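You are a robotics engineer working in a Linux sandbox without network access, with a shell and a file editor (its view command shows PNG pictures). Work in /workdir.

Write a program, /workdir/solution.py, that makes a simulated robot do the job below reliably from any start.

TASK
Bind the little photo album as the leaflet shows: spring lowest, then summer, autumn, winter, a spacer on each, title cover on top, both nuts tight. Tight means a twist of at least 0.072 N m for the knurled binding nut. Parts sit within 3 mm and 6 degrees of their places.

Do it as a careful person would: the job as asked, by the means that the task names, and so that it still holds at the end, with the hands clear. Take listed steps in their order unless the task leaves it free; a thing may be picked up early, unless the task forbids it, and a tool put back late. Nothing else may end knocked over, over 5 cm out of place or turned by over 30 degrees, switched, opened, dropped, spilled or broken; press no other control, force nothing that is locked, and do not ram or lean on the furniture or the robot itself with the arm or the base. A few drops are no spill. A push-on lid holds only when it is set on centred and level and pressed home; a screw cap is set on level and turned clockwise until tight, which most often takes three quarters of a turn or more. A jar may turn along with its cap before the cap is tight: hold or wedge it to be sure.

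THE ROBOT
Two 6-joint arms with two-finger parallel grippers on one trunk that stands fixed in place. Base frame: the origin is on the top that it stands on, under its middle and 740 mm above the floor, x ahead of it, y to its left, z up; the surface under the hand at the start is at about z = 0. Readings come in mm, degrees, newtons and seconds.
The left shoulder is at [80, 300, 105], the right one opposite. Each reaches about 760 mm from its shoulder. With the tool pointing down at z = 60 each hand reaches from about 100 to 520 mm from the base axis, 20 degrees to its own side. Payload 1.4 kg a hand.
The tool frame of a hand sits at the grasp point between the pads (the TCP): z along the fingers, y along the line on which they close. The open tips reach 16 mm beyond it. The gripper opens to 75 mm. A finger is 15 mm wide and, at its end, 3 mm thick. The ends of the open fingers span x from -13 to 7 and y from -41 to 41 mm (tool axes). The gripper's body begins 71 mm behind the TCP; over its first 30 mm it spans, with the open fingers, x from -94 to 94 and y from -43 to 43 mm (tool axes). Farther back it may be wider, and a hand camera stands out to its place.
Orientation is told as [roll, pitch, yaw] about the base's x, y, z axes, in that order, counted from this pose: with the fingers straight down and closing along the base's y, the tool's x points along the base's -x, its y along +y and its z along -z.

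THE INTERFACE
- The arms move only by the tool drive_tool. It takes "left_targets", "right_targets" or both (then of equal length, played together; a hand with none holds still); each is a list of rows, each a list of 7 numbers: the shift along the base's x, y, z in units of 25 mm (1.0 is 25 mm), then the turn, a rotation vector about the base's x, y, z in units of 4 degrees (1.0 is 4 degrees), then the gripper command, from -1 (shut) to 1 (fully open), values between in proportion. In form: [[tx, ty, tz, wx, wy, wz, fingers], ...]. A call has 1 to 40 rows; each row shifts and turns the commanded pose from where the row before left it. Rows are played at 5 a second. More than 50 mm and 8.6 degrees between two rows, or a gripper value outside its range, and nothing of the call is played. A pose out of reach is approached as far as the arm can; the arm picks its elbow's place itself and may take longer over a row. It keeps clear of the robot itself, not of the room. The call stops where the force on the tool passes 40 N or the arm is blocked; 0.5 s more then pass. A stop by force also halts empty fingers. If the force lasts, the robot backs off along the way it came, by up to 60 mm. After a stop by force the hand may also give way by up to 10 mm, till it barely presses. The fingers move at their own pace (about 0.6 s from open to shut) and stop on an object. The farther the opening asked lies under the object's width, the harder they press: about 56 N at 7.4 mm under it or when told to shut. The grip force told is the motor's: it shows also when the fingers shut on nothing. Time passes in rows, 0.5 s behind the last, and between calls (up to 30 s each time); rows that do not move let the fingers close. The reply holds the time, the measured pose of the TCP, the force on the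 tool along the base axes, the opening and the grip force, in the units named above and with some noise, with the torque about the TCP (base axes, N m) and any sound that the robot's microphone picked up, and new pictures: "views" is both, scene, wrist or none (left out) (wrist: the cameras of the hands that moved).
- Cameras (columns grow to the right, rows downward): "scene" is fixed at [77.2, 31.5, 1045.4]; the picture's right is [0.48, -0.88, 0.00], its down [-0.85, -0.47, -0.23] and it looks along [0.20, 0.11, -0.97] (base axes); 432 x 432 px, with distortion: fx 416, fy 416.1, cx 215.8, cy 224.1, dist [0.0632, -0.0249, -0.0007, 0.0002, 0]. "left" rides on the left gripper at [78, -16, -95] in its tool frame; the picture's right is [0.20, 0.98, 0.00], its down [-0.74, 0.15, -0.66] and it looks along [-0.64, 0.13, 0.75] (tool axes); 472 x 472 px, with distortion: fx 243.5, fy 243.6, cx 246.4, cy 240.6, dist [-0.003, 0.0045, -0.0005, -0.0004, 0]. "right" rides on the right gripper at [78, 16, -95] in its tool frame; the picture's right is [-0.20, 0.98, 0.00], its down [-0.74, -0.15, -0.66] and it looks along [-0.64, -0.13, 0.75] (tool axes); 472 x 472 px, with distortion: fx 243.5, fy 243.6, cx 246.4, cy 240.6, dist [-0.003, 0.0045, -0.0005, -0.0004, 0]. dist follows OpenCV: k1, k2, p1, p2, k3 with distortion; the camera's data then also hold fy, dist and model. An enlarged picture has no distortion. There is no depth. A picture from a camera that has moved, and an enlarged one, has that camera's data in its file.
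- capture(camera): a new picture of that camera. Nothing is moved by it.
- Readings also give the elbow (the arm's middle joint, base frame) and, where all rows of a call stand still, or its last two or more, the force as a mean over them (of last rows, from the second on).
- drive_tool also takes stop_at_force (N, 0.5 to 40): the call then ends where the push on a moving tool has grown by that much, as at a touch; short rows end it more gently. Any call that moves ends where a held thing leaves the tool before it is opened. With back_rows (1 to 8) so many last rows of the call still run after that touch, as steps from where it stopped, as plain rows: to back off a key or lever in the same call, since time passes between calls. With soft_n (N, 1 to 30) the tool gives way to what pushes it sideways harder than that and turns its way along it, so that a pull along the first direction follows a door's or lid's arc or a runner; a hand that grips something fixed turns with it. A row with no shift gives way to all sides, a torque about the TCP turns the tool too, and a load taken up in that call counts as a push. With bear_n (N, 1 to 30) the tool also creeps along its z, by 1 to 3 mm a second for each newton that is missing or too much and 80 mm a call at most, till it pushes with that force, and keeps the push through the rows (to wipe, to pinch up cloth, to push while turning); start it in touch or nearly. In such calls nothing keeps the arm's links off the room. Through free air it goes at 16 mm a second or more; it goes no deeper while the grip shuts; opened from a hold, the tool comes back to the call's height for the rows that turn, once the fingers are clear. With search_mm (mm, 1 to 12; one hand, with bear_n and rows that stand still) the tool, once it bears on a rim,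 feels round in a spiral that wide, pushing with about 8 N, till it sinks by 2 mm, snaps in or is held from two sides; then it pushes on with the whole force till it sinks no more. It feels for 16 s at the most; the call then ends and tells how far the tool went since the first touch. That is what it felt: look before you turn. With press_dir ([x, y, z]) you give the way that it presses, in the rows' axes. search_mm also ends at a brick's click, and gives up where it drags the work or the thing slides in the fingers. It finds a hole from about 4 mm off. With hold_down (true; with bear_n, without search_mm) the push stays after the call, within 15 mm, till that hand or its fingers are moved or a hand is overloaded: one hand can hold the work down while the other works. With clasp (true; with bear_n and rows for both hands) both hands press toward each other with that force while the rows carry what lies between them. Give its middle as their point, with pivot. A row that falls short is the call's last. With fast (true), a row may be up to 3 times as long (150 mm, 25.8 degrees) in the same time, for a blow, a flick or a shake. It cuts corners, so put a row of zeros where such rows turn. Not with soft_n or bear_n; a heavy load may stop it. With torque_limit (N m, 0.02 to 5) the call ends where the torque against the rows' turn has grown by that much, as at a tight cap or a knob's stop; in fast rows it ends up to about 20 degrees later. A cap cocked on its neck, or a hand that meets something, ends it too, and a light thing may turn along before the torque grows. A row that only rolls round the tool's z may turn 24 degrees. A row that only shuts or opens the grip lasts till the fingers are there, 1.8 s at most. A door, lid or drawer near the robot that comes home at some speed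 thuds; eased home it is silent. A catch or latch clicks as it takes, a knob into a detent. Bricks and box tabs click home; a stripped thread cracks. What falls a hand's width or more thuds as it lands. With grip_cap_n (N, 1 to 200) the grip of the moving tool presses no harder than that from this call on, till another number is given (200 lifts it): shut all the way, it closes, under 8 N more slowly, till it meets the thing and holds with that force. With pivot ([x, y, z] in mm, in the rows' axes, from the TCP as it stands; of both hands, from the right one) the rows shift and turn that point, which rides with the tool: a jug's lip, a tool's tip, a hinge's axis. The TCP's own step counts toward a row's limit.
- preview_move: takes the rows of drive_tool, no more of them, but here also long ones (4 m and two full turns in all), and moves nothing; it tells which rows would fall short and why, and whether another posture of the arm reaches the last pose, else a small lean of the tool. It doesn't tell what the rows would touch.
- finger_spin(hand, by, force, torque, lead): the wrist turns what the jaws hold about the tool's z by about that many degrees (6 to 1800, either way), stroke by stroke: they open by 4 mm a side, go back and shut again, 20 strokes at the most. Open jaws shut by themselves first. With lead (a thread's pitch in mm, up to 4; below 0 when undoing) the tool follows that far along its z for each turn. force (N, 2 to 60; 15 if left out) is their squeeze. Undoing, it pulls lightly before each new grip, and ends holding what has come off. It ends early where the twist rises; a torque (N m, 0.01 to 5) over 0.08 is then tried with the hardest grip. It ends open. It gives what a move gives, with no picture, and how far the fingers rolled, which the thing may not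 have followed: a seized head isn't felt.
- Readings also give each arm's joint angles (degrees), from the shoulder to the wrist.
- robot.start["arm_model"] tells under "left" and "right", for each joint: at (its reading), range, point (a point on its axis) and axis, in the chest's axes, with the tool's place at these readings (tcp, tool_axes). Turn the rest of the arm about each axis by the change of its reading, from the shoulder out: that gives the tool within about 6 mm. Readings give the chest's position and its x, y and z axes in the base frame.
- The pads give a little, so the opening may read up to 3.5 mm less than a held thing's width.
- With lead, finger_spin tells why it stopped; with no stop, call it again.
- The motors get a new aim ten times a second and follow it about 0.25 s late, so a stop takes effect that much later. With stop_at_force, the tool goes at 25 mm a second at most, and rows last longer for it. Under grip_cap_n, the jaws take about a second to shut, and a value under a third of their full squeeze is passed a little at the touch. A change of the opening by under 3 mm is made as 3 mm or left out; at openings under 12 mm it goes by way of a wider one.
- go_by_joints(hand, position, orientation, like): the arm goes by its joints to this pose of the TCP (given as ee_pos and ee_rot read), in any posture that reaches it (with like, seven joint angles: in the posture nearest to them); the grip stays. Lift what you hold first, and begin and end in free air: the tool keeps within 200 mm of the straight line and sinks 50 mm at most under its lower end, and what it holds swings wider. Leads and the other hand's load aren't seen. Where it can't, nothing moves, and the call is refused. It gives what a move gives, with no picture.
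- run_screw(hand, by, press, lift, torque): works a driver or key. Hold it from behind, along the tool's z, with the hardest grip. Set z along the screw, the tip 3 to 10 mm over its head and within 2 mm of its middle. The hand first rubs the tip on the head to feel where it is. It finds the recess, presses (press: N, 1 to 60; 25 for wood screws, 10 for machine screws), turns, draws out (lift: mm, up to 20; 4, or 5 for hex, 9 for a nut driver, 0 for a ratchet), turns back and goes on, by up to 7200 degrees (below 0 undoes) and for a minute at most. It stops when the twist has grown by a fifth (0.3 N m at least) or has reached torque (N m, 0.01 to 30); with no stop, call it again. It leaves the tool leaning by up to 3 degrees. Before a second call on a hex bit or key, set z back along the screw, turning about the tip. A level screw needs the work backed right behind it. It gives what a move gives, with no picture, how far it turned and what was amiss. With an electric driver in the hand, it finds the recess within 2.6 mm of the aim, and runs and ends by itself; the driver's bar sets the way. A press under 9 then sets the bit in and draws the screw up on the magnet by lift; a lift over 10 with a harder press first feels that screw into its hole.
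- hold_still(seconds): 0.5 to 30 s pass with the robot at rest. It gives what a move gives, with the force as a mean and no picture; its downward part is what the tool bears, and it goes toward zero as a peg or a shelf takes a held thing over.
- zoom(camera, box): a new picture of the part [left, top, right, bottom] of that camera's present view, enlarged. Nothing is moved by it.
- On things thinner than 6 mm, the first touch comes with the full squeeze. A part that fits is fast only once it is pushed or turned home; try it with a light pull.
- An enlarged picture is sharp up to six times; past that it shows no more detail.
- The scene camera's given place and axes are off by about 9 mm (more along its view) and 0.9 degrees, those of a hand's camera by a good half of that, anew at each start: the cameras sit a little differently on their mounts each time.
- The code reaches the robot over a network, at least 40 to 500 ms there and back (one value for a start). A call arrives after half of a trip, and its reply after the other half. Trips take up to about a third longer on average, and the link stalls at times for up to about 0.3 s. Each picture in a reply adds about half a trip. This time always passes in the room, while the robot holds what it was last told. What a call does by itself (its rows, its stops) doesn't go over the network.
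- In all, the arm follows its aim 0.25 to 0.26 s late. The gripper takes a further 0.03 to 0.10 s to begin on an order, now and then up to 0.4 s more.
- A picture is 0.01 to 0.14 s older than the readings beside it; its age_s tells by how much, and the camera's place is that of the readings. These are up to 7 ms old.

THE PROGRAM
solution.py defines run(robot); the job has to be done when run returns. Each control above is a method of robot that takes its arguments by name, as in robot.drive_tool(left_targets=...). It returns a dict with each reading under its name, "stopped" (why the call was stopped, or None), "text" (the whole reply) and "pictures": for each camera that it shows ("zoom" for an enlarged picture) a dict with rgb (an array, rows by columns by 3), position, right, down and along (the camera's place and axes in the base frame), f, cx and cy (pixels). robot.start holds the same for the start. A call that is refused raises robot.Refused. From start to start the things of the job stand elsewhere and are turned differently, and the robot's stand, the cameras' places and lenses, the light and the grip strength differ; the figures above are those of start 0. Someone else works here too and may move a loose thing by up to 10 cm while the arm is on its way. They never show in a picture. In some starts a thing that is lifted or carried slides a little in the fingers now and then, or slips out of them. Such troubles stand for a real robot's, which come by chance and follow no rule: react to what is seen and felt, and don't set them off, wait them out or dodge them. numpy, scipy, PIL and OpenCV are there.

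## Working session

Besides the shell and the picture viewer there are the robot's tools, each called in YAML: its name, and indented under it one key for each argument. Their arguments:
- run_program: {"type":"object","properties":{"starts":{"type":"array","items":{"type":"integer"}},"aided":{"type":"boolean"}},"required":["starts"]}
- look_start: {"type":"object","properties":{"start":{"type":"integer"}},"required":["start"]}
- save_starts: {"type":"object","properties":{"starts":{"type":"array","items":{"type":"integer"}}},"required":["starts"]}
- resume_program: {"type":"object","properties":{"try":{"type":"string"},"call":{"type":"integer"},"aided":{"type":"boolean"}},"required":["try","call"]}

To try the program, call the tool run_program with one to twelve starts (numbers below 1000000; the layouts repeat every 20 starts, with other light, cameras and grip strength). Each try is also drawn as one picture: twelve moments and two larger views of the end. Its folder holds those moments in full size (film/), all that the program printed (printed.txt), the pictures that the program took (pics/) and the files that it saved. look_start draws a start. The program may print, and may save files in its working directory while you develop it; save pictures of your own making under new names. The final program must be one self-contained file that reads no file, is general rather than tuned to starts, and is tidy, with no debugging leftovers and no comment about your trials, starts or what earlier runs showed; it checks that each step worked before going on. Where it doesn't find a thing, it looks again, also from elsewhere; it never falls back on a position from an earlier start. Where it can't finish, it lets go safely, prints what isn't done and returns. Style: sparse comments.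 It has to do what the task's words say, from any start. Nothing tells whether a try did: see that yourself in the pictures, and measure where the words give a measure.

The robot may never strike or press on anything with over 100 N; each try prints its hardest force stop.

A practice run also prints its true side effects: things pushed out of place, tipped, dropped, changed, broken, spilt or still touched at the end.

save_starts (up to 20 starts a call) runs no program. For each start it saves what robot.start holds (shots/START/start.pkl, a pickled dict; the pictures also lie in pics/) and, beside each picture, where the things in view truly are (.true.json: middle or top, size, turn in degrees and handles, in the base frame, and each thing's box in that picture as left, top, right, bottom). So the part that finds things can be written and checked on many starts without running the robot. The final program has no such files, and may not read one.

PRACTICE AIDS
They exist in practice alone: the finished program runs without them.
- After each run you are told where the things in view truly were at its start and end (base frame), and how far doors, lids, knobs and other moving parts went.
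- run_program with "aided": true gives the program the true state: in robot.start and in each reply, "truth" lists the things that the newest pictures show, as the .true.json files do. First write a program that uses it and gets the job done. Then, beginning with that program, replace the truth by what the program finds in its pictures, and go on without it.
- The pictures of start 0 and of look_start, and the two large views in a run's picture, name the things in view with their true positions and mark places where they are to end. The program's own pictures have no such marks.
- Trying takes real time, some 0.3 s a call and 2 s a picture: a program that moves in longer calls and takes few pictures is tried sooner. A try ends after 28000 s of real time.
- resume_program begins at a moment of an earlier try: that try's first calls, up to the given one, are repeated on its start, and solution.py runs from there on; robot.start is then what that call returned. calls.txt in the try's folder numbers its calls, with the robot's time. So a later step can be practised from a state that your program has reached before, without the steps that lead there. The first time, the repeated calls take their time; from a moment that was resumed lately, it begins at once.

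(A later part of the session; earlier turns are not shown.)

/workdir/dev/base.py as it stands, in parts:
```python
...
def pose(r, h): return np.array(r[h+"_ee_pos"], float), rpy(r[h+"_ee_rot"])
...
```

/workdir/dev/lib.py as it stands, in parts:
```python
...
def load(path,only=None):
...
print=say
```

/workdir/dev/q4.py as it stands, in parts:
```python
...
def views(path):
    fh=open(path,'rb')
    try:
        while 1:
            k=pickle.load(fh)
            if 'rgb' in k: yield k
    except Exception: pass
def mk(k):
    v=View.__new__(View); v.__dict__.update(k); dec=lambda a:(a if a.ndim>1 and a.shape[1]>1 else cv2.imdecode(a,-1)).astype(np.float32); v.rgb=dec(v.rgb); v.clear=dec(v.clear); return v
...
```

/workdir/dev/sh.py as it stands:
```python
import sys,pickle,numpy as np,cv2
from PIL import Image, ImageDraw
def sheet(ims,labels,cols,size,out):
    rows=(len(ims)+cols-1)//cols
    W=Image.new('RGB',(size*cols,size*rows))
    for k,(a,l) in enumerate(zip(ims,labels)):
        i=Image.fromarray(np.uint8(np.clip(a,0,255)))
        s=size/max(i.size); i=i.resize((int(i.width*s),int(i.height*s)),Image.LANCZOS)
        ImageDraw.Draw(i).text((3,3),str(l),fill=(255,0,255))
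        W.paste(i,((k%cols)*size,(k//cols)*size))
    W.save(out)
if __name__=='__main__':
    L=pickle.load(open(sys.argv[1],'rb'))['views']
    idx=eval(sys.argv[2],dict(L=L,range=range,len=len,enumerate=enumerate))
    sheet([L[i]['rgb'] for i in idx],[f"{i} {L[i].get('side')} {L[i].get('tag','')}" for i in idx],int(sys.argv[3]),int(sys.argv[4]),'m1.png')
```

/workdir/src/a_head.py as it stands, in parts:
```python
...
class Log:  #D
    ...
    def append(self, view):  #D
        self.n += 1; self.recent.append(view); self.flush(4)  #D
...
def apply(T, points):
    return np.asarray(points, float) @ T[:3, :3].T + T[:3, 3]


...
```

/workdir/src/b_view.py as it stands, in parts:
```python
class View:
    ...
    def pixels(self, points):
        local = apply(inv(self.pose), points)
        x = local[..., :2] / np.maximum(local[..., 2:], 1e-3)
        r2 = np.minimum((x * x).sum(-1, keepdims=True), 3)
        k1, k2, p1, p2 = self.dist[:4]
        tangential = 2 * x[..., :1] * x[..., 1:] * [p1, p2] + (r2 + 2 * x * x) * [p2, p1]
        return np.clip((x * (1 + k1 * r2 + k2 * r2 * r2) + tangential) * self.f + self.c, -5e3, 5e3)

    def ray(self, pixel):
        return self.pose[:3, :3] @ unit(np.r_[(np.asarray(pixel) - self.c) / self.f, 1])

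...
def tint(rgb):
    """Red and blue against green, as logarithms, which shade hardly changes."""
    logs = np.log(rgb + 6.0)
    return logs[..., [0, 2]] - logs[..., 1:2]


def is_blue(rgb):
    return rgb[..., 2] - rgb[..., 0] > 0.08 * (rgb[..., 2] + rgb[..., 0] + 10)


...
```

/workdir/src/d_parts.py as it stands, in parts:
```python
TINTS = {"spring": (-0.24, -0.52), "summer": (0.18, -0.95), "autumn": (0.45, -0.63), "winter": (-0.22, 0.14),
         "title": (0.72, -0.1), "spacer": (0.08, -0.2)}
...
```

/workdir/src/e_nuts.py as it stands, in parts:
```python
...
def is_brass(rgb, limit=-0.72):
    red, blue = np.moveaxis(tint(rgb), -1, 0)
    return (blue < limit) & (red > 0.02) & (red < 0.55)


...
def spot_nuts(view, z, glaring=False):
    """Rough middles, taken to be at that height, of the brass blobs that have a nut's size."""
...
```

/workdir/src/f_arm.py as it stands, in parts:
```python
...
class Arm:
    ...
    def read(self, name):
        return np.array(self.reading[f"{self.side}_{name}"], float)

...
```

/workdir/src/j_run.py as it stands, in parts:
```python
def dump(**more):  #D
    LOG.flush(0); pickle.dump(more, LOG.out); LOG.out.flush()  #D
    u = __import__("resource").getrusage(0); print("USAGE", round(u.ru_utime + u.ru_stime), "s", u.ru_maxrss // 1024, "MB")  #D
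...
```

```bash
cd /workdir; cat src/c_jig.py src/h_stack.py; cat dev/q4.py dev/lib.py dev/pk.py dev/ed.py dev/mk.py
```

```text
BORDER, BLOCK, GRID = range(3)


def jig_outline():
    o, top = Outline(), MAT_Z + 2.55
    for x, inward in ((-76, 1), (156, -1)):
        o.line(BORDER, (x, -175, MAT_Z), (x, 49, MAT_Z), (inward, 0, 0), 4)
    for y, inward in ((-184, 1), (58, -1)):
        o.line(BORDER, (-67, y, MAT_Z), (147, y, MAT_Z), (0, inward, 0), 4)
    for s in (1, -1):
        o.line(BLOCK, (-14, s * 83.3 - 63, top), (14, s * 83.3 - 63, top), (0, s, 0), 2)
        for y, end in itertools.product((-8, -118), (1, -1)):
            o.line(BLOCK, (s * 36.3, y, top), (s * 36.3, y + end * 8.5, top), (s, 0, 0), 2)
            o.line(BLOCK, (s * 30.5, y + end * 9.9, top), (s * 35, y + end * 9.9, top), (0, end, 0), 1.5)
    for x in range(-70, 151, 10):
        o.line(GRID, (x, -178, MAT_Z), (x, 52, MAT_Z), (1, 0, 0), 10)
    for y in range(-178, 53, 10):
        o.line(GRID, (-70, y, MAT_Z), (150, y, MAT_Z), (0, 1, 0), 10)
    return o


JIG = jig_outline()


def fit_jig(view, guess, reaches):
    """The jig's pose from the mat's border, the wooden blocks and at last the grid, or None."""
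    pose, grid = guess, JIG.kind == GRID
    mat_side = (JIG.kind == BORDER) & ((JIG.slant(view, pose) * JIG.out).sum(1) > 0)
    for reach in reaches:
        points, uv, normal, across, along = JIG.project(view, pose, 1.5 * mat_side)
        t, rgb, free = profiles(view, uv, normal, reach, np.where(grid, along, 1))
        light, blue = rgb[..., 0] + rgb[..., 1], is_blue(rgb)
        fall = ahead(light, -1) - ahead(light, 1)
        edge = fall / (ahead(light, -3) + 10) * (ahead(is_wood(rgb), -2) & ahead(blue, 3.5))
        ridge = (light - (ahead(light, 2) + ahead(light, -2)) / 2) / (light + 10)
        on_mat = ahead(blue, 2.5) & ahead(blue, -2.5) & (across > 0.65)[:, None] & (reach <= 2)
        score = np.where(grid[:, None], 6 * ridge * on_mat, edge) * (ahead(free, -3) & ahead(free, 3))
        offset, best = peaks(t, score, np.where(grid[:, None], ridge, fall))
        ok = best > 0.15
        if ok.sum() < 30:
            return None
        marks = uv + offset[:, None] * normal
        pose, error = adjust(view, pose, points[ok], marks[ok], normal[ok], max(reach / 2.5, 0.6),
                             guess, np.array([1, 1, 1, 0.2, 0.2, 0.2]) * max(reaches) / 3, ~grid[ok])
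    good = np.abs(error) < 0.6
    lines = [int((good & grid[ok] & (JIG.out[ok, k] != 0)).sum()) for k in (0, 1)]
    edges = [int((good & ~grid[ok] & (JIG.out[ok, k] != 0)).sum()) for k in (0, 1)]
    view.info = (lines, edges, round(float(good.mean()), 2), round(float(np.median(np.abs(error))), 2))  #D
    view.marks = marks[ok][good]  #D
    anchored = min(edges) >= 10 or sum(edges) >= 15 and apart(pose, guess) < 4
    return pose if min(lines) >= 25 and anchored and good.mean() > 0.7 else None


def find_jig(view):
    points, rgb, seen = view.from_above(np.r_[view.pose[:2, 3], MAT_Z], 480, 5)
    blue = (2.0 * is_blue(rgb) - 1) * seen
    patches = [(blue, 1, 42, 80, -175, 50), (blue, 1, -70, -42, -175, 50), (blue, -1.5, -24, 24, -130, 5),
               (blue, 0.4, -40, 40, 25, 52), (blue, 0.4, -40, 40, -178, -150), (blue, -0.6, -100, -82, -175, 50),
               (blue, -0.4, -70, 150, 64, 80), (blue, -0.4, -70, 150, -206, -190),
               (blue, -0.4, 162, 180, -175, 50)]
    for score, guess in best_matches(points, patches, np.arange(-36, 37, 6), 2):
        pose = fit_jig(view, up(guess, -MAT_Z), (30, 20, 12, 8, 5, 3, 2, 1.5)) if score > 3 else None
        print("jig match", round(float(score), 2), guess[:3, 3], yaw_of(guess), getattr(view, "info", None))  #D
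        if pose is not None:
            return pose
    return None


PART_GRIP_N = 18
ON_REST = np.array([5, 5, 4, 1.5, 1.5, 4])
IN_HAND = np.array([2, 4, 3, 6, 3, 3])
ON_POSTS = np.array([1, 1, 4, 1, 1, 1.5])


class Stacker(Cell):
    """Puts the pages, spacers and the cover on the posts."""

    def seat(self, layer):
        """The layer's pose in the jig's frame."""
        return frame((0, 0, COVER_Z + sum(THICK[kind] for kind in ORDER[:layer + 1])))

    def plan_grip(self, kind, part, layer):
        """The arm and the tool's pose on the part that reach both its place and the posts."""
        options = []
        for arm, yaw, lean, back in itertools.product(self.arms, (-90, 90), (0, 8, 15, 22, 30, -8, -15, -22),
                                                      (0,) if kind == "spacer" else (0, 20, 40, 60)):
            cost = 0.25 * abs(lean) + 0.3 * back
            if options and cost - 12 > min(options)[0]:
                continue
            grip = frame((0, -back, -THICK[kind] / 2), hand(yaw, lean)) @ frame((0, 0, 3.5))
            margin = self.ease(arm, [part @ grip, self.jig @ self.seat(layer) @ grip])
            if margin > 3:
                options.append((cost - min(margin, 12), len(options), arm, grip))
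                options[-1] += ((yaw, lean, back, margin),)  #D
        if not options:
            raise Lost(part)
        print("plan", kind, min(options)[2].side, min(options)[4])  #D
        return min(options)[2:4]

    def refit(self, view, kind, part):
        pose, share = fit_part(view, kind, part, ON_REST, 5)
        print("   refit", view.n, view.info, six_of(inv(part) @ pose))  #D
        if share > 0.65:
            return pose
        for pose in self.scan(view, kind, part[:3, 3], 110, part[2, 3]):
            if apart(pose, part) < 20:
                flipped = kind == "spacer" and abs(wrap(yaw_of(pose) - yaw_of(part))) > 90
                return pose @ level((0, 0, 0), 180 * flipped)
        raise Lost(part)

    def pick(self, arm, kind, part, grip):
        """Takes the part by its long edges; gives its pose in the tool's frame."""
        arm.grip = 0.9
        self.travel(arm, up(part @ grip, 35))
        part = self.refit(arm.look(), kind, part)
        arm.move(up(part @ grip, 10), 8)
        for _ in range(4):
            part = self.refit(arm.look(part[:3, 3], between=True), kind, part)
            error = six_of(inv(part) @ arm.tool() @ inv(grip))
            print("   grip error", error)  #D
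            if (np.abs(error) < [1.5, 2, 0.9, 2, 1.5, 1.5]).all():
                break
            if np.linalg.norm(error[:2]) > 4:
                arm.settle(up(part @ grip, 10), 2)
            arm.settle(part @ grip, 0.9)
        if not arm.grasp(2 * HALF_WIDTH, PART_GRIP_N):
            raise Lost(part)
        arm.source = arm.tool()
        held = inv(arm.source) @ part
        arm.move(up(arm.source, 25), 6)
        return self.in_hand(arm, kind, held)

    def in_hand(self, arm, kind, held, holes=True):
        view = arm.look((arm.tool() @ held)[:3, 3], between=True)
        for error_mm, enough in ((2, 0.65), (5, 0.65), (9, 0.65), (0.5, 0.4)):
            pose, share = fit_part(view, kind, view.tool @ held, IN_HAND * error_mm / 4, error_mm, holes)
            print("   in hand", view.n, view.info, six_of(inv(view.tool @ held) @ pose))  #D
            if share > enough:
                return inv(view.tool) @ pose
        raise Lost(view.tool)

    def track_jig(self, view, jig):
        """The jig's pose as this picture shows it, free of the arm's errors."""
        for reaches in ((3, 2, 1.5), (8, 5, 3, 2, 1.5), (20, 12, 8, 5, 3, 2, 1.5)):
            seen = fit_jig(view, jig, reaches)
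            print("   jig", view.n, getattr(view, "info", None), None if seen is None else six_of(inv(jig) @ seen))  #D
            if seen is not None:
                return seen
        raise Lost(view.tool)

    def observe(self, arm, kind, held, jig):
        holes = (inv(jig) @ arm.tool() @ held)[2, 3] > POST_Z + THICK[kind] + 0.5
        held, view = self.in_hand(arm, kind, held, bool(holes)), arm.look()
        view.hide(apply(view.tool @ held, corners(kind, 2)))
        jig = self.track_jig(view, jig)
        offset = six_of(inv(jig) @ view.tool @ held)
        print("   offset", offset, arm.read("force"))  #D
        return held, jig, offset

    def thread(self, arm, kind, held):
        """Brings the holes over the posts and eases them onto the tips; gives the part's grip and its pose there."""
        jig, touch, hovers, pushes = self.jig, POST_Z + THICK[kind], 0, 0
        self.travel(arm, up(jig, touch + 16) @ inv(held))
        for _ in range(30):
            held, jig, offset = self.observe(arm, kind, held, jig)
            gap, miss = offset[2] - touch, np.linalg.norm(offset[:2]) + abs(offset[5]) * 0.3
            over = jig @ shift([0, 0, touch + 4, *np.clip(offset[3:5], -1, 1), 0]) @ inv(held)
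            if gap < -2.5 and miss < 2:
                return held, up(over, -touch - 4)
            if gap > 6.5 or gap > 1.5 and miss > 1 + 0.4 * hovers:
                arm.settle(over, 0.7, 4)
                hovers += 1
            elif pushes >= 4 or miss > 3.5:
                arm.plumb(arm.tool()[:3, 3], max(4.5 - gap, 0))
                hovers = pushes = 0
            else:
                if not pushes or abs(gap) > 0.8:
                    arm.land(over[:3, 3], 4.3, 4, 8.5)
                if arm.tool()[2, 3] > over[2, 3] - 5.2:
                    arm.rub(over[:3, 3])
                pushes += 1
        raise Lost(arm.tool())

    def lower(self, arm, layer, held, foot):
        """Slides the part down the posts as far as the fingers' ends allow, and lets go."""
        tips = apply(inv(held), [[6, 0, 0], [-6, 0, 0]])[:, 2].min()
        low = self.seat(layer)[2, 3] + max(0, -tips - THICK[ORDER[layer]]) + 0.5
        for _ in range(4):
            z = (arm.tool() - foot)[2, 3]
            if z < low + 1.2:
                break
            arm.nudge(up(foot, max(low, z - 14)), 0.9)
        arm.fingers(68)
        arm.move(up(arm.tool(), POST_Z + 12 - arm.tool()[2, 3]), 8)

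    def on_posts(self, arm, layer):
        """The layer's pose on the jig if the posts are seen to pass through it, else None."""
        kind, seat, view = ORDER[layer], self.seat(layer), arm.look()
        try:
            jig = self.track_jig(view, self.jig)
        except Lost:
            return None
        if self.nutted:
            self.hide_posts(view, jig, 0)
        else:
            view = arm.look((jig @ seat)[:3, 3])
        for lift in (0, 5, 10, 16):
            if seat[2, 3] + lift < POST_Z:
                pose, share = fit_part(view, kind, jig @ up(seat, lift), ON_POSTS * (3 if lift else 1), 3, False)
                offset = six_of(inv(jig @ seat) @ pose)
                print("   seated", view.n, view.info, offset)  #D
                if share > 0.7 and np.linalg.norm(offset[:2]) < 2.5 and abs(offset[5]) < 3.5 and offset[2] > -1.5:
                    return inv(jig) @ pose
        return None

    def see_layer(self, arm, layer, above, along=0.0):
        """As on_posts, from where the hand is if it is above the stack, and from elsewhere if need be."""
        others = self.vantages(arm, apply(self.jig, (0, along, 25)), 190, (0, 60, -60))[:2]
        for pose in [None] * above + others:
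            if pose is not None:
                self.travel(arm, pose)
            seen = self.on_posts(arm, layer)
            if seen is not None:
                return seen
        return None

    def press(self, arm, point):
        """Pushes lightly on a point of the jig's frame with the shut fingers."""
        tools = [self.jig @ frame(point, hand(yaw)) @ frame((4, 0, 0)) for yaw in (0, 30, -30, 60, -60)]
        tool = max(tools, key=lambda tool: self.ease(arm, [tool]))
        self.travel(arm, up(tool, POST_Z + 20 - tool[2, 3]))
        arm.fingers(0)
        arm.settle(up(tool, 6), 1.5)
        lag = arm.land(tool[:3, 3], 0, 4)
        arm.drive([[0, 0, lag / 2, 0, 0, 0]] * 2)
        arm.move(up(arm.tool(), POST_Z + 20 - tool[2, 3]), 8)
        arm.fingers(68)

    def is_home(self, arm, layer, above):
        """Checks that the layer lies on the stack, and presses it down if it is high."""
        for presses in range(3):
            seen = self.see_layer(arm, layer, above or presses > 0)
            if seen is None:
                break
            print("   height", (seen - self.seat(layer))[2, 3])  #D
            if (seen - self.seat(layer))[2, 3] < 2.5 + (presses == 2):
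                return True
            self.press(arm, seen[:3, 3])
        return False

    def stack(self, layer):
        kind, near, arm, carried = ORDER[layer], None, None, False
        for _ in range(7):
            try:
                if carried and self.is_home(arm, layer, False):
                    return
                part = self.locate(kind, set(ORDER[layer:]), near)
                self.forget(kind, part)
                if kind == "spacer" and abs(wrap(yaw_of(part) - yaw_of(self.jig))) > 90:
                    part = part @ level((0, 0, 0), 180)
                arm, grip = self.plan_grip(kind, part, layer)
                held = self.pick(arm, kind, part, grip)
                carried = True
                self.lower(arm, layer, *self.thread(arm, kind, held))
                if self.is_home(arm, layer, True):
                    return
                raise Lost(self.jig)
            except Lost as lost:
                print("LOST", kind, lost.near)  #D
                near = self.recover(lost)
        raise Failed(f"the {kind} could not be put on")
from lib import *
import sys
def views(path):
    fh=open(path,'rb')
    try:
        while 1:
            k=pickle.load(fh)
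            if 'rgb' in k: yield k
    except Exception: pass
def mk(k):
    v=View.__new__(View); v.__dict__.update(k); dec=lambda a:(a if a.ndim>1 and a.shape[1]>1 else cv2.imdecode(a,-1)).astype(np.float32); v.rgb=dec(v.rgb); v.clear=dec(v.clear); return v
if sys.argv[0].endswith('q4.py'):
  out={}
  for run in sorted(glob.glob('../runs/04[017]_start*')):
    R={s:dict(mat=[],nut=[],parts={}) for s in ('left','right')}
    for k in views(run+'/log.pkl'):
        r=R[k['side']]
        if 'marks' in k and k['n']<27:
            v=mk(k); uv=v.marks.astype(np.float32)[None]
            m=is_blue(v.rgb)&(v.clear>0)&(v.rgb.max(2)<250)&(v.rgb[...,1]>40)
            r['mat'].append(np.median(tint(v.rgb[m]),0))
        for c in k.get('calls',[])[-1:]:
            pose,share=c[-1]
            if c[0]=='nut' and share>0.75 and stands(pose):
                v=mk(k); a=np.linspace(0,6.28,20); s=np.sign(pose[2,2])
                rgb=v.at(v.pixels(apply(pose,np.c_[4.8*np.cos(a),4.8*np.sin(a),6*s+0*a]))[None])[0]
                r['nut'].append(np.r_[np.median(tint(rgb),0),np.median(rgb[:,1])])
            elif c[0]!='nut' and share>0.85 and len(r['parts'].get(c[0],[]))<5:
                v=mk(k); pts=np.array(list(itertools.product(np.linspace(-10,10,5),(-6,0,6),(0,))))
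                rgb=v.at(v.pixels(apply(pose,pts))[None])[0]
                r['parts'].setdefault(c[0],[]).append(np.r_[np.median(tint(rgb),0),np.median(rgb[:,1])])
    out[run]=R
    for s,r in R.items():
        n=np.array(r['nut']).reshape(-1,3); n=n[n[:,2]<215]
        print(run[8:],s[0],'mat',np.median(r['mat'],0),np.std(r['mat'],0),'nut',len(n),*(np.percentile(n,q,0) for q in (10,90) if len(n)))
  pickle.dump(out,open('tints.pkl','wb'))
import sys,os,pickle,json,glob,numpy as np,cv2
sys.path.insert(0,'/workdir/dev')
from sh import sheet
SRC=sorted(f for f in glob.glob('/workdir/src/[a-i]_*.py'))
__name__="lib"
for f in SRC: exec(compile(open(f).read(),f,'exec'),globals())
def load(path,only=None):
    fh=open(path,'rb'); d=pickle.load(fh); out=[]
    if 'views' not in d:
        L=[d]
        try:
            while 1: L.append(pickle.load(fh))
        except Exception: pass
        d=dict(L[-1]) if 'rgb' not in L[-1] else {}; d['views']=[k for k in L if 'rgb' in k]
    for k in d['views']:
        if only is not None and k['n'] not in only: out.append(None); continue
        v=View.__new__(View); v.__dict__.update(k); dec=lambda a:(a if a.ndim>1 and a.shape[1]>1 else cv2.imdecode(a,-1)).astype(np.float32); v.rgb=dec(v.rgb); v.clear=dec(v.clear); out.append(v)
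    return out,d
NAMES={'green album page':'spring','yellow album page':'summer','orange album page':'autumn','blue album page':'winter','title cover':'title','spacer strip':'spacer','knurled binding nut':'nut'}
def truth(start,jig):
    things=json.load(open(f'/workdir/shots/{start%20}/pics/000_scene.true.json'))['things']
    c=[t for t in things if t['name']=='back cover'][0]['centre']
    W=jig@inv(level((c[0],c[1]+63,0),0)); out=[]
    for t in things:
        n=NAMES.get(t['name'])
        if n is None: continue
        if n=='nut': out.append((n,W@level(t['centre'],t['yaw']),t)); continue
        T=level((*t['centre'][:2],20),t['yaw']+90)
        if n=='spacer': T=level((*t['centre'][:2],20),t['yaw']+90)
        else: T=T@frame((0,63,0))
        out.append((n,W@T,t))
    return out
COLS=[(255,0,0),(0,160,0),(0,0,255),(255,140,0),(160,0,200),(0,170,170),(0,0,0),(120,120,120)]
def plot(Y,size=400):
    Y=np.array(Y,float); Y=Y.reshape(len(Y),-1); im=np.full((size,size,3),255,np.uint8); lo,hi=Y.min(),Y.max()
    for j in range(Y.shape[1]):
        p=np.c_[np.linspace(10,size-10,len(Y)),size-15-(Y[:,j]-lo)/(hi-lo+1e-9)*(size-30)].astype(np.int32)
        cv2.polylines(im,[p],False,COLS[j%8],1,cv2.LINE_AA)
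        for a in p: cv2.circle(im,tuple(a),1,COLS[j%8],-1)
    cv2.putText(im,f'{hi:.2f}',(size-70,14),0,.45,(0,0,0)); cv2.putText(im,f'{lo:.2f}',(size-70,size-3),0,.45,(0,0,0))
    return im
print=say
from lib import *
import sys
def binder(run,call):
    class R: pass
    R.start=pickle.load(open(f"/workdir/shots/{int(run.split('start')[1])%20}/start.pkl","rb"))
    b=Binder(R); d=pickle.load(open(f"/workdir/runs/{run}/state_{call}.pkl","rb"))
    for a,k in zip(b.arms,d.pop("arms")): a.__dict__.update(k)
    d["busy"]=None; b.__dict__.update(d); return b
if sys.argv[0].endswith('pk.py'):
    b=binder(sys.argv[1],sys.argv[2])
    print('jig',b.jig[:3,3],yaw_of(b.jig))
    for a in b.arms:
        print(a.side,a.q,'tool',a.tool()[:3,3],yaw_of(a.tool())); print(a.chain(a.q)[1]); print(a.bulk(a.q)); print(inv(b.jig)@a.tool())
import re
class F:
    def __init__(s,p): s.p='/workdir/src/'+p; s.s=open(s.p).read()
    def sub(s,a,b):
        assert s.s.count(a)==1,(s.s.count(a),a)
        s.s=s.s.replace(a,b); s.w()
    def func(s,name,new):
        m=re.search(r'    def %s\(.*?(?=\n    def |\Z)'%name,s.s,re.S)
        s.s=s.s[:m.start()]+new.strip('\n')+'\n'+s.s[m.end():]; s.w()
    def w(s): open(s.p,'w').write(s.s)
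from lib import *
idx=eval(sys.argv[2]); V,d=load(sys.argv[1],set(idx)); size=int(sys.argv[4]); ims=[]
box=eval(sys.argv[5]) if len(sys.argv)>5 else (0,0,472,472)
for i in idx:
    v=V[i]; im=255*(v.rgb/255)**.8; im=im*(0.75+0.25*v.clear[...,None]); s=size/(box[2]-box[0])
    im=cv2.resize(im[box[1]:box[3],box[0]:box[2]],None,fx=s,fy=s,interpolation=cv2.INTER_CUBIC)
    for name,c in (('marks',(0,255,0)),('pmarks',(0,255,255)),('bad',(255,0,0))):
        for m in getattr(v,name,[]): cv2.circle(im,tuple(int(a) for a in (m+.5-box[:2])*s),1,c,-1)
    ims.append(im)
sheet(ims,idx,int(sys.argv[3]),size,'m1.png')
```

```bash
cd /workdir/dev; cat > q5.py <<'E'
from lib import *
out=pickle.load(open('tints.pkl','rb'))
M=[];P={k:[] for k in TINTS};N=[]
for run,R in out.items():
    for s,r in R.items():
        if not len(r['mat']): continue
        m=np.median(r['mat'],0); M.append(m)
        for k,v in r['parts'].items():
            v=np.array(v); v=v[v[:,2]<240]
            if len(v): P[k].append(np.r_[m,np.median(v,0)])
        n=np.array(r['nut']).reshape(-1,3); n=n[n[:,2]<215]
        if len(n): N.append(np.r_[m,np.percentile(n,50,0),np.percentile(n[:,1],95)])
M=np.array(M); print(len(M),M.mean(0),M.std(0),M.min(0),M.max(0))
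for k,v in list(P.items())+[('nut',N)]:
    v=np.array(v); print(k,len(v),'raw',v[:,2:4].mean(0),v[:,2:4].std(0),'corr',(v[:,2:4]-v[:,:2]+M.mean(0)).mean(0),(v[:,2:4]-v[:,:2]).std(0), TINTS.get(k))
N=np.array(N); c=N[:,5]-N[:,1]+M[:,1].mean(); print(np.sort(N[:,5]),np.sort(c))
E
python3 q5.py
```

```text
72 [-0.25  0.22] [0.03 0.04] [-0.33  0.13] [-0.17  0.31]
spring 37 raw [-0.24 -0.7 ] [0.02 0.06] corr [-0.24 -0.7 ] [0.01 0.05] (-0.24, -0.52)
summer 36 raw [ 0.23 -1.12] [0.04 0.13] corr [ 0.23 -1.12] [0.03 0.12] (0.18, -0.95)
autumn 37 raw [ 0.61 -0.9 ] [0.05 0.08] corr [ 0.61 -0.91] [0.04 0.07] (0.45, -0.63)
winter 35 raw [-0.2   0.12] [0.03 0.06] corr [-0.2   0.12] [0.02 0.05] (-0.22, 0.14)
title 54 raw [ 0.75 -0.11] [0.07 0.09] corr [ 0.75 -0.11] [0.06 0.08] (0.72, -0.1)
spacer 39 raw [ 0.11 -0.26] [0.03 0.07] corr [ 0.11 -0.26] [0.02 0.06] (0.08, -0.2)
nut 46 raw [ 0.31 -1.  ] [0.03 0.09] corr [ 0.31 -1.01] [0.03 0.09] None
[-0.97 -0.92 -0.92 -0.91 -0.91 -0.91 -0.9  -0.9  -0.89 -0.89 -0.89 -0.89 -0.89 -0.88 -0.88 -0.88 -0.87 -0.86 -0.86 -0.86 -0.86 -0.86 -0.85 -0.84 -0.84 -0.84 -0.84 -0.83 -0.83 -0.82 -0.82 -0.81 -0.81
 -0.81 -0.81 -0.81 -0.81 -0.81 -0.81 -0.8  -0.79 -0.78 -0.78 -0.77 -0.77 -0.77] [-0.92 -0.9  -0.9  -0.89 -0.89 -0.89 -0.88 -0.88 -0.88 -0.88 -0.87 -0.87 -0.87 -0.87 -0.87 -0.87 -0.87 -0.87 -0.87 -0.86 -0.86 -0.86 -0.85 -0.85 -0.85 -0.85 -0.85 -0.85 -0.85 -0.85 -0.85 -0.84 -0.84
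 -0.84 -0.84 -0.83 -0.83 -0.83 -0.83 -0.83 -0.82 -0.82 -0.81 -0.81 -0.79 -0.79]
```

```bash
cd /workdir/dev; grep -n "STATE" ../runs/047_start101/trace.txt; sed -n '/STATE 567/,$p' ../runs/047_start101/trace.txt | grep -v settle | head -60; python3 mk.py ../runs/047_start101/log.pkl "[190,191,192,193,194,195]" 3 420
```

```text
1:STATE 0 0
24:STATE 47 1
65:STATE 86 2
100:STATE 124 3
141:STATE 167 4
176:STATE 206 5
211:STATE 244 6
249:STATE 284 7
291:STATE 329 8
331:STATE 370 9
368:STATE 408 10
513:STATE 567 11
STATE 567 11
   nuts 188 []
   nuts 189 []
   nuts 190 []
   detour [ 43.  32.  21.  10.   0.  -9. -18. -26. -34. -41. -47. -53. -56. -54. -51. -47. -42. -39. -35. -31. -28. -24. -20. -16. -12.  -7.  -3.   3.   9.  15.  23.]
   nuts 191 []
   nuts 192 [array([ -47., -293.,   12.])]
LOST nut [ 252.29 -308.12   12.  ]
   nuts 195 []
   nuts 196 []
   nuts 197 []
   nuts 198 []
   nuts 199 []
   nuts 200 []
   nuts 201 []
   nuts 202 []
   nuts 203 []
   nuts 204 []
   nuts 205 []
   nuts 206 []
   nuts 207 []
   nuts 208 []
   nuts 209 [array([ -51., -292.,   12.])]
LOST nut [ 248.48 -306.38   12.  ]
   nuts 212 [array([ -46., -297.,   12.])]
LOST nut [ 253.34 -311.42   12.  ]
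   nuts 215 []
   nuts 216 []
   nuts 217 []
   nuts 218 [array([ -48., -298.,   12.])]
LOST nut [ 251.83 -312.78   12.  ]
   nuts 221 []
   nuts 222 []
   nuts 223 []
   nuts 224 []
   detour [104.  85.  67.  49.  32.  18.   6.  -1.  -1.   5.  16.  30.  46.  64.  67.  66.  67.  70.  75.]
   nuts 225 [array([ -46., -299.,   12.])]
LOST nut [ 253.24 -313.9    12.  ]
   nuts 228 []
   nuts 229 []
   nuts 230 []
   nuts 231 [array([ -50., -289.,   12.])]
LOST nut [ 249.12 -303.74   12.  ]
   nuts 234 []
   nuts 235 []
   nuts 236 []
   nuts 237 []
   nuts 238 []
   nuts 239 []
   nuts 240 []
   nuts 241 []
   nuts 242 []
   nuts 243 []
   nuts 244 []
   nuts 245 []
   nuts 246 []
   nuts 247 []
   nuts 248 [array([ -48., -291.,   12.])]
LOST nut [ 251.   -305.41   12.  ]
   nuts 251 []
```

View /workdir/dev/m1.png

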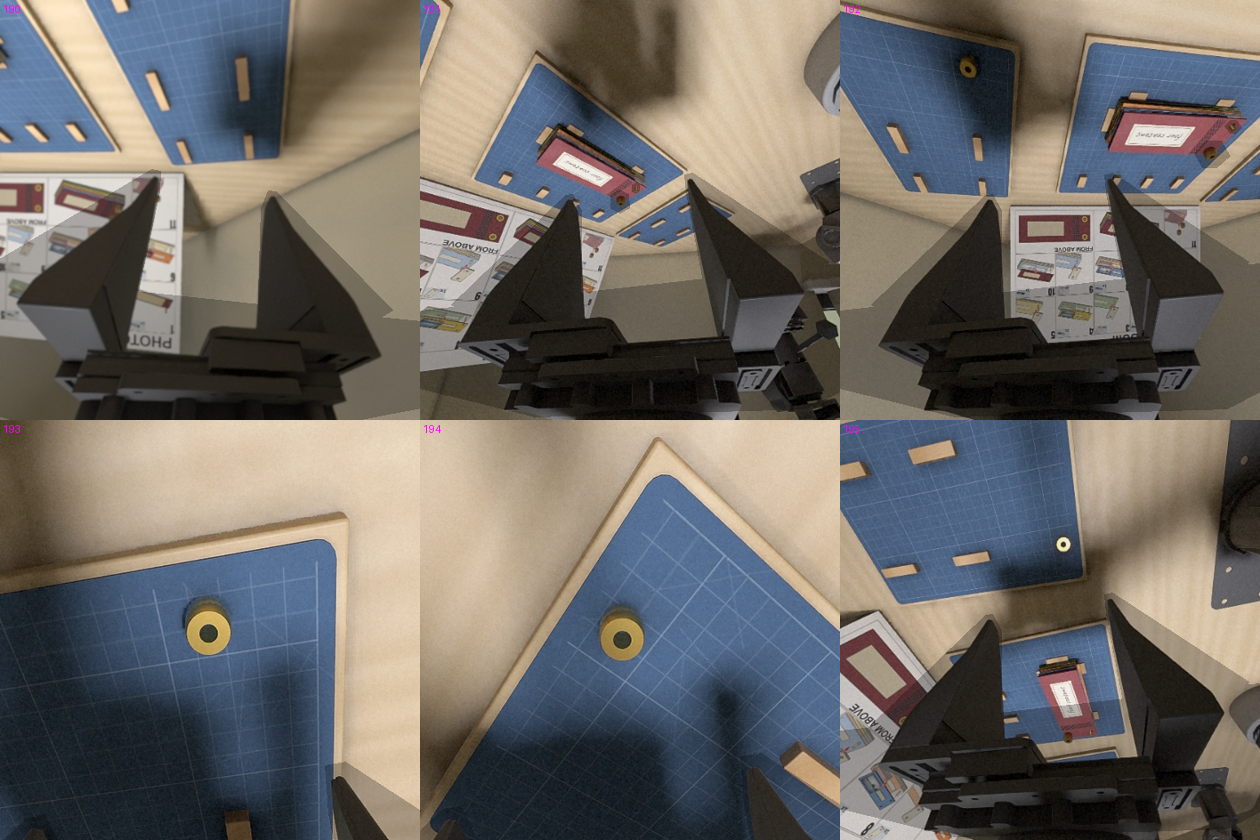

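```bash
cd /workdir/dev; cat > q6.py <<'E'
from lib import *
V,d=load('../runs/047_start101/log.pkl',{192,193,194,195,209,210,211})
for n,uv in ((192,(968-840,66)),(193,(209,645-420)),(194,(622-420,652-420)),(195,(1063-840,546-420))):
    v=V[n]; s=472/420; u,w=int(uv[0]*s),int(uv[1]*s)
    print(n,v.side,v.zoom,v.rgb.shape,v.rgb[w,u],tint(v.rgb[w-1:w+2,u-1:u+2].mean((0,1))), spot_nuts(v,12), spot_nuts(v,12,True))
    r=v.ray((u,w)); print('  at',v.pose[:3,3]+r*(21-v.pose[2,3])/r[2])
    m=is_blue(v.rgb)&(v.clear>0)&(v.rgb.max(2)<250)&(v.rgb[...,1]>40); print('  mat',np.median(tint(v.rgb[m]),0))
ims=[]
for n in (192,193,194,195):
    v=V[n]; t=tint(cv2.GaussianBlur(v.rgb,(0,0),.5*v.zoom)); 
    ims.append(np.repeat(np.clip(-t[...,1:]*255/1.2,0,255),3,2)); ims.append(np.repeat(np.clip(t[...,:1]*255/.6,0,255),3,2))
    ims.append(np.repeat(255.*is_brass(cv2.GaussianBlur(v.rgb,(0,0),.5*v.zoom))[...,None],3,2))
sheet(ims,list(range(12)),6,260,'m1.png')
E
python3 q6.py
```

```text
192 right 1.0 (472, 472, 3) [55. 43. 17.] [ 0.31 -0.94] [array([ 252.29, -308.12,   12.  ])] [array([ 252.29, -308.12,   12.  ])]
  at [ 246.55 -307.43   21.  ]
  mat [-0.29  0.32]
193 right 2.509240246406571 (472, 472, 3) [176. 141.  65.] [ 0.2  -0.66] [] []
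  at [ 252.58 -309.33   21.  ]
  mat [-0.3   0.31]
194 right 2.509240246406571 (472, 472, 3) [144. 111.  50.] [ 0.23 -0.72] [] []
  at [ 251.37 -312.11   21.  ]
  mat [-0.3   0.32]
195 right 1.0 (472, 472, 3) [40. 29.  5.] [ 0.15 -0.68] [] [array([ 248.31, -306.06,   12.  ])]
  at [ 249.51 -307.26   21.  ]
  mat [-0.29  0.32]
```

View /workdir/dev/m1.png

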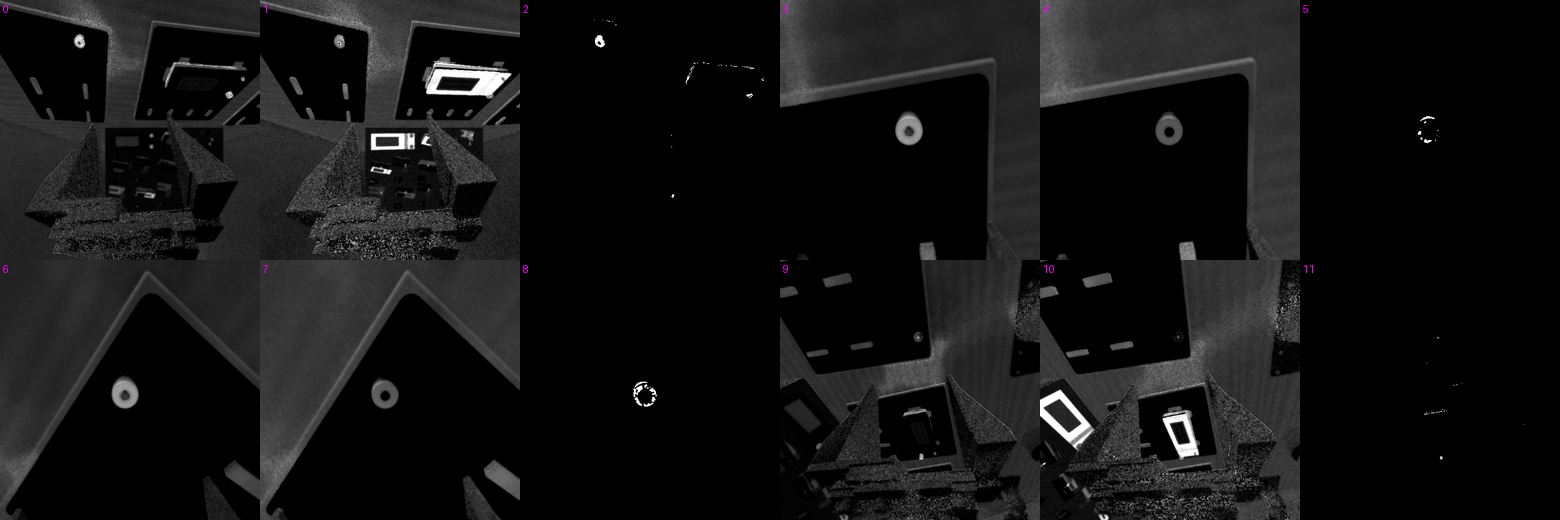

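```bash
cd /workdir/dev; cat > q7.py <<'E'
from q4 import *
T=pickle.load(open('tints.pkl','rb'))
Hn=np.zeros((52,60)); Hw=np.zeros((52,60)); keep=[]
bins=[np.linspace(0,260,53),np.linspace(-1.4,-0.2,61)]
for run in sorted(T):
    cast={s:np.median(r['mat'],0)-[-.25,.22] for s,r in T[run].items() if len(r['mat'])}
    tr=open(run+'/trace.txt').read().split('\n')
    scan={int(l.split()[1]) for l in tr if l.startswith('   nuts ')}
    insp={int(l.split()[1]) for l in tr if l.startswith('inspect ')}
    first=min(insp) if insp else 1e9
    for k in views(run+'/log.pkl'):
        if k['side'] not in cast: continue
        c=k.get('calls',[])
        wanted=k['n'] in scan or k['n'] in insp or (k['n']>first-3 and abs(k['zoom']-2.5)<.1)
        if wanted: keep.append(dict(k,run=run,cast=cast[k['side']],kind='scan' if k['n'] in scan else 'close',late=k['n']>first-6))
        if c and c[-1][0]=='nut' and c[-1][-1][1]>0.75 and abs(k['zoom']-2.5)<.1:
            v=mk(k); pose=c[-1][-1][0]; rgb=cv2.GaussianBlur(v.rgb,(0,0),.5*v.zoom)
            m=np.zeros(rgb.shape[:2],np.uint8); a=np.linspace(0,6.28,20)
            P=np.r_[np.c_[5.5*np.cos(a),5.5*np.sin(a),5+0*a],np.c_[5.5*np.cos(a),5.5*np.sin(a),-5+0*a]]
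            cv2.fillConvexPoly(m,cv2.convexHull(v.pixels(apply(pose,P)).astype(np.int32)),1)
            t=tint(rgb)-cast[k['side']]; ok=(m>0)&(v.clear>0)
            Hn+=np.histogram2d(rgb[ok][:,1],t[ok][:,1],bins)[0]
            ok=(cv2.dilate(m,np.ones((25,25),np.uint8))==0)&(v.clear>0)&(t[...,0]>.02)&(t[...,0]<.55)
            Hw+=np.histogram2d(rgb[ok][:,1],t[ok][:,1],bins)[0]
    pickle.dump(keep,open('nutviews_%s.pkl'%run[8:],'wb')); keep=[]
pickle.dump((Hn,Hw),open('hist.pkl','wb'))
E
mkdir -p nv; time python3 q7.py; mv nutviews_* nv/; du -sh nv; df -h /workdir | tail -1; cat > q8.py <<'E'
from lib import *
Hn,Hw=pickle.load(open('hist.pkl','rb')); b=np.linspace(-1.4,-0.2,61)[1:]
for g in range(1,52,2):
    n,w=Hn[g:g+2].sum(0),Hw[g:g+2].sum(0)
    q=lambda h,p:round(b[min(np.searchsorted(np.cumsum(h)/h.sum(),p),59)],2)
    print(g*5+5,int(n.sum()),'nut 50/80/95',q(n,.5),q(n,.8),q(n,.95),'| wood',int(w.sum()),'.1/1/5/50',q(w,.001),q(w,.01),q(w,.05),q(w,.5))
E
python3 q8.py
```

```text
192M	nv
/dev/vda        252G   12G   70G  14% /
10 13061 nut 50/80/95 -0.54 -0.42 -0.32 | wood 15427 .1/1/5/50 -0.96 -0.86 -0.68 -0.46
20 23796 nut 50/80/95 -0.84 -0.62 -0.42 | wood 141362 .1/1/5/50 -1.2 -1.0 -0.7 -0.52
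30 50730 nut 50/80/95 -1.08 -0.72 -0.44 | wood 486170 .1/1/5/50 -1.3 -1.02 -0.64 -0.5
40 55783 nut 50/80/95 -1.06 -0.5 -0.32 | wood 2219631 .1/1/5/50 -1.16 -0.66 -0.56 -0.48
50 50607 nut 50/80/95 -0.9 -0.48 -0.3 | wood 3675743 .1/1/5/50 -1.1 -0.58 -0.52 -0.44
60 56846 nut 50/80/95 -0.94 -0.64 -0.34 | wood 2815237 .1/1/5/50 -1.1 -0.56 -0.5 -0.42
70 56136 nut 50/80/95 -0.92 -0.78 -0.46 | wood 2176723 .1/1/5/50 -1.08 -0.56 -0.5 -0.38
80 50996 nut 50/80/95 -0.88 -0.82 -0.66 | wood 1854536 .1/1/5/50 -0.96 -0.54 -0.48 -0.36
90 44613 nut 50/80/95 -0.86 -0.82 -0.72 | wood 1590858 .1/1/5/50 -0.84 -0.5 -0.46 -0.34
100 33916 nut 50/80/95 -0.84 -0.8 -0.72 | wood 1446449 .1/1/5/50 -0.84 -0.5 -0.4 -0.32
110 25681 nut 50/80/95 -0.84 -0.8 -0.72 | wood 1321339 .1/1/5/50 -0.74 -0.46 -0.38 -0.32
120 19971 nut 50/80/95 -0.82 -0.78 -0.72 | wood 1230227 .1/1/5/50 -0.72 -0.44 -0.38 -0.32
130 14892 nut 50/80/95 -0.82 -0.78 -0.72 | wood 1173036 .1/1/5/50 -0.72 -0.42 -0.36 -0.3
140 12925 nut 50/80/95 -0.82 -0.78 -0.72 | wood 1129348 .1/1/5/50 -0.7 -0.4 -0.36 -0.3
150 9179 nut 50/80/95 -0.8 -0.78 -0.72 | wood 1196632 .1/1/5/50 -0.46 -0.4 -0.34 -0.3
160 6362 nut 50/80/95 -0.8 -0.74 -0.68 | wood 1267124 .1/1/5/50 -0.44 -0.38 -0.34 -0.28
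170 4527 nut 50/80/95 -0.78 -0.72 -0.62 | wood 1320286 .1/1/5/50 -0.42 -0.38 -0.32 -0.28
180 3072 nut 50/80/95 -0.74 -0.66 -0.54 | wood 1269094 .1/1/5/50 -0.42 -0.36 -0.32 -0.26
190 2298 nut 50/80/95 -0.7 -0.58 -0.46 | wood 1240779 .1/1/5/50 -0.4 -0.34 -0.3 -0.26
200 1887 nut 50/80/95 -0.62 -0.5 -0.4 | wood 1108335 .1/1/5/50 -0.38 -0.32 -0.28 -0.24
210 1579 nut 50/80/95 -0.52 -0.42 -0.3 | wood 797064 .1/1/5/50 -0.38 -0.3 -0.28 -0.24
220 1595 nut 50/80/95 -0.46 -0.34 -0.24 | wood 485513 .1/1/5/50 -0.62 -0.3 -0.26 -0.24
230 1564 nut 50/80/95 -0.4 -0.3 -0.22 | wood 241638 .1/1/5/50 -0.58 -0.3 -0.26 -0.22
240 1654 nut 50/80/95 -0.32 -0.26 -0.22 | wood 54271 .1/1/5/50 -0.44 -0.4 -0.26 -0.22
250 1272 nut 50/80/95 -0.26 -0.22 -0.2 | wood 9124 .1/1/5/50 -0.44 -0.42 -0.38 -0.2
260 0 nut 50/80/95 -1.38 -1.38 -1.38 | wood 0 .1/1/5/50 -1.38 -1.38 -1.38 -1.38
real	0m6.674s
user	0m5.153s
sys	0m1.272s
/workdir/dev/q8.py:5: RuntimeWarning: invalid value encountered in divide
  q=lambda h,p:round(b[min(np.searchsorted(np.cumsum(h)/h.sum(),p),59)],2)
```

```bash
cd /workdir/dev; cat > q9.py <<'E'
from q4 import *
def lim(rgb): return np.interp(rgb[...,1],[40,100,150,200,230],[-.74,-.68,-.61,-.48,-.40])
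def blobs(view,z,limit):
    rgb = cv2.GaussianBlur(view.rgb, (0, 0), 0.5 * view.zoom)
    mask = np.uint8((is_brass(rgb,limit(rgb))) & (view.clear > 0))
    mask = cv2.morphologyEx(mask, cv2.MORPH_OPEN, np.ones((int(2.4 * view.zoom),) * 2, np.uint8))
    n, lab, stats, middles = cv2.connectedComponentsWithStats(mask)
    found = []
    for k,((_, _, width, height, area), middle) in enumerate(zip(stats[1:], middles[1:]),1):
        ray = view.ray(middle)
        distance = (view.pose[2, 3] - z) / max(-ray[2], 0.01)
        scale = view.f[0] / distance / (ray @ view.pose[:3, 2]) ** 1.5
        if -ray[2] > 0.4 and 35 < area / scale ** 2 < 520 and max(width, height) / scale < 42:
            s=np.sort(cv2.minAreaRect(cv2.findNonZero(np.uint8(lab==k)))[1])+1
            found.append((view.pose[:3, 3] + distance * ray,middle,scale,area/scale**2,s/scale,np.median(tint(rgb[lab==k]),0)))
    return found
out=[]
for f in sorted(glob.glob('nv/*.pkl')):
    for k in pickle.load(open(f,'rb')):
        if not k['late']: continue
        v=mk(k); old=blobs(v,12,lambda r:-.72)
        v.rgb[...,[0,2]]*=np.exp(-k['cast']); new=blobs(v,12,lim)
        for tag,A,B in (('old',old,new),('new',new,old)):
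            for a in A:
                both=any(np.linalg.norm(a[0]-b[0])<9 for b in B)
                if both and tag=='old': continue
                r=int(22*a[2]); im=cv2.getRectSubPix(v.rgb,(2*r,2*r),tuple(map(float,a[1])))
                out.append(('both' if both else tag,k['run'][8:],k['n'],a,cv2.resize(255*(im/255)**.7,(90,90))))
pickle.dump(out,open('blobs.pkl','wb'))
for t in ('both','old','new'): print(t,sum(o[0]==t for o in out))
sel=[o for o in out if o[0]=='old']+[o for o in out if o[0]=='new']
sel=sel[:160]
sheet([o[4] for o in sel],[f"{o[0][0]}{o[3][4][0]:.0f}x{o[3][4][1]:.0f}" for o in sel],16,90,'m1.png')
E
python3 q9.py
```

```text
both 514
old 25
new 117
```

View /workdir/dev/m1.png

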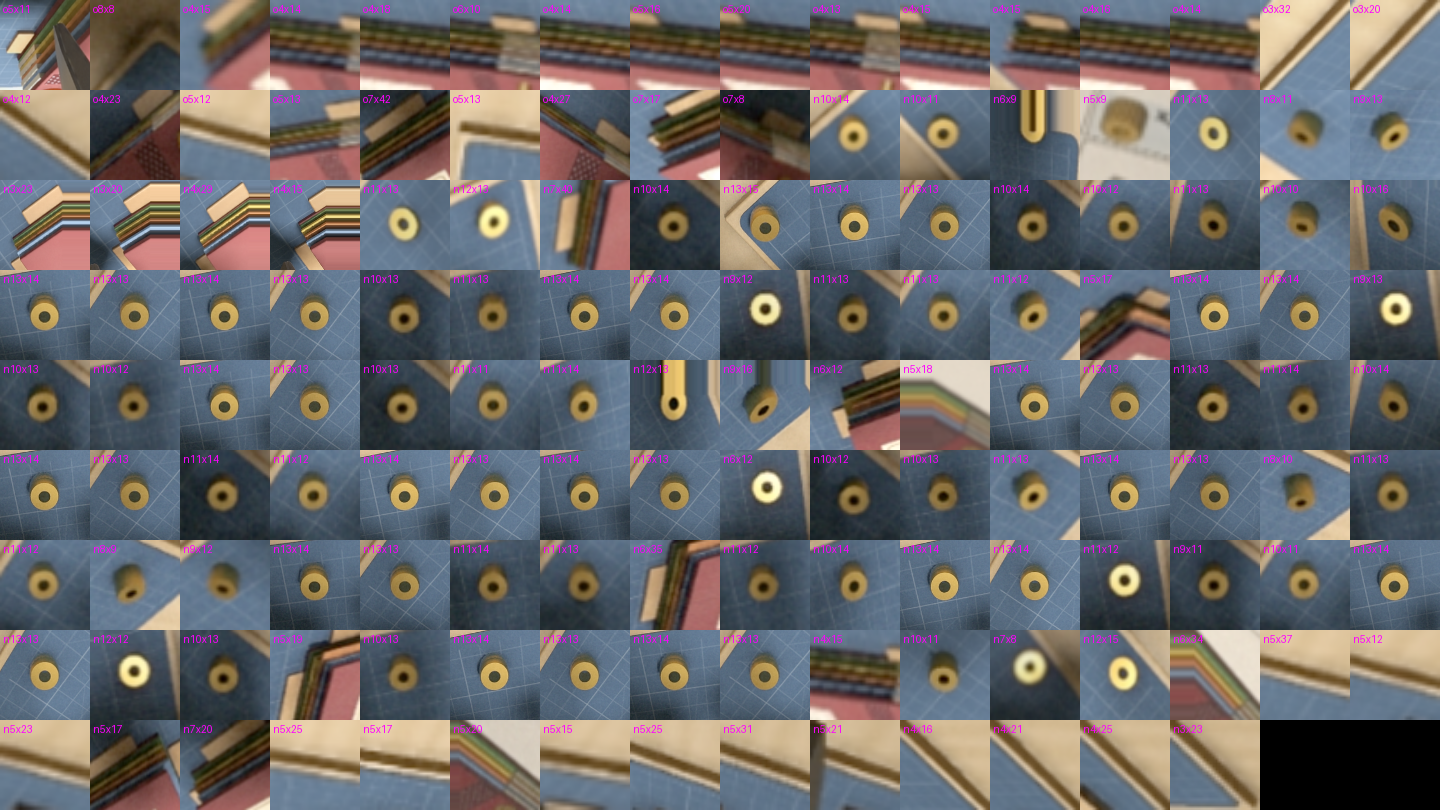

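```bash
cd /workdir/dev; cat > q10.py <<'E'
from lib import *
out=pickle.load(open('blobs.pkl','rb'))
sel=[o for o in out if o[0]!='old']
sel.sort(key=lambda o:o[3][4][0]/o[3][4][1])
bad=[o for o in sel if o[3][4][0]/o[3][4][1]<.68 or o[3][4][0]<7]
print(len(sel),len(bad))
bad=bad[-176:]
sheet([o[4] for o in bad],[f"{o[3][4][0]:.0f}x{o[3][4][1]:.0f} {o[3][4][0]/o[3][4][1]:.2f}" for o in bad],16,90,'m1.png')
E
python3 q10.py
```

```text
631 140
```

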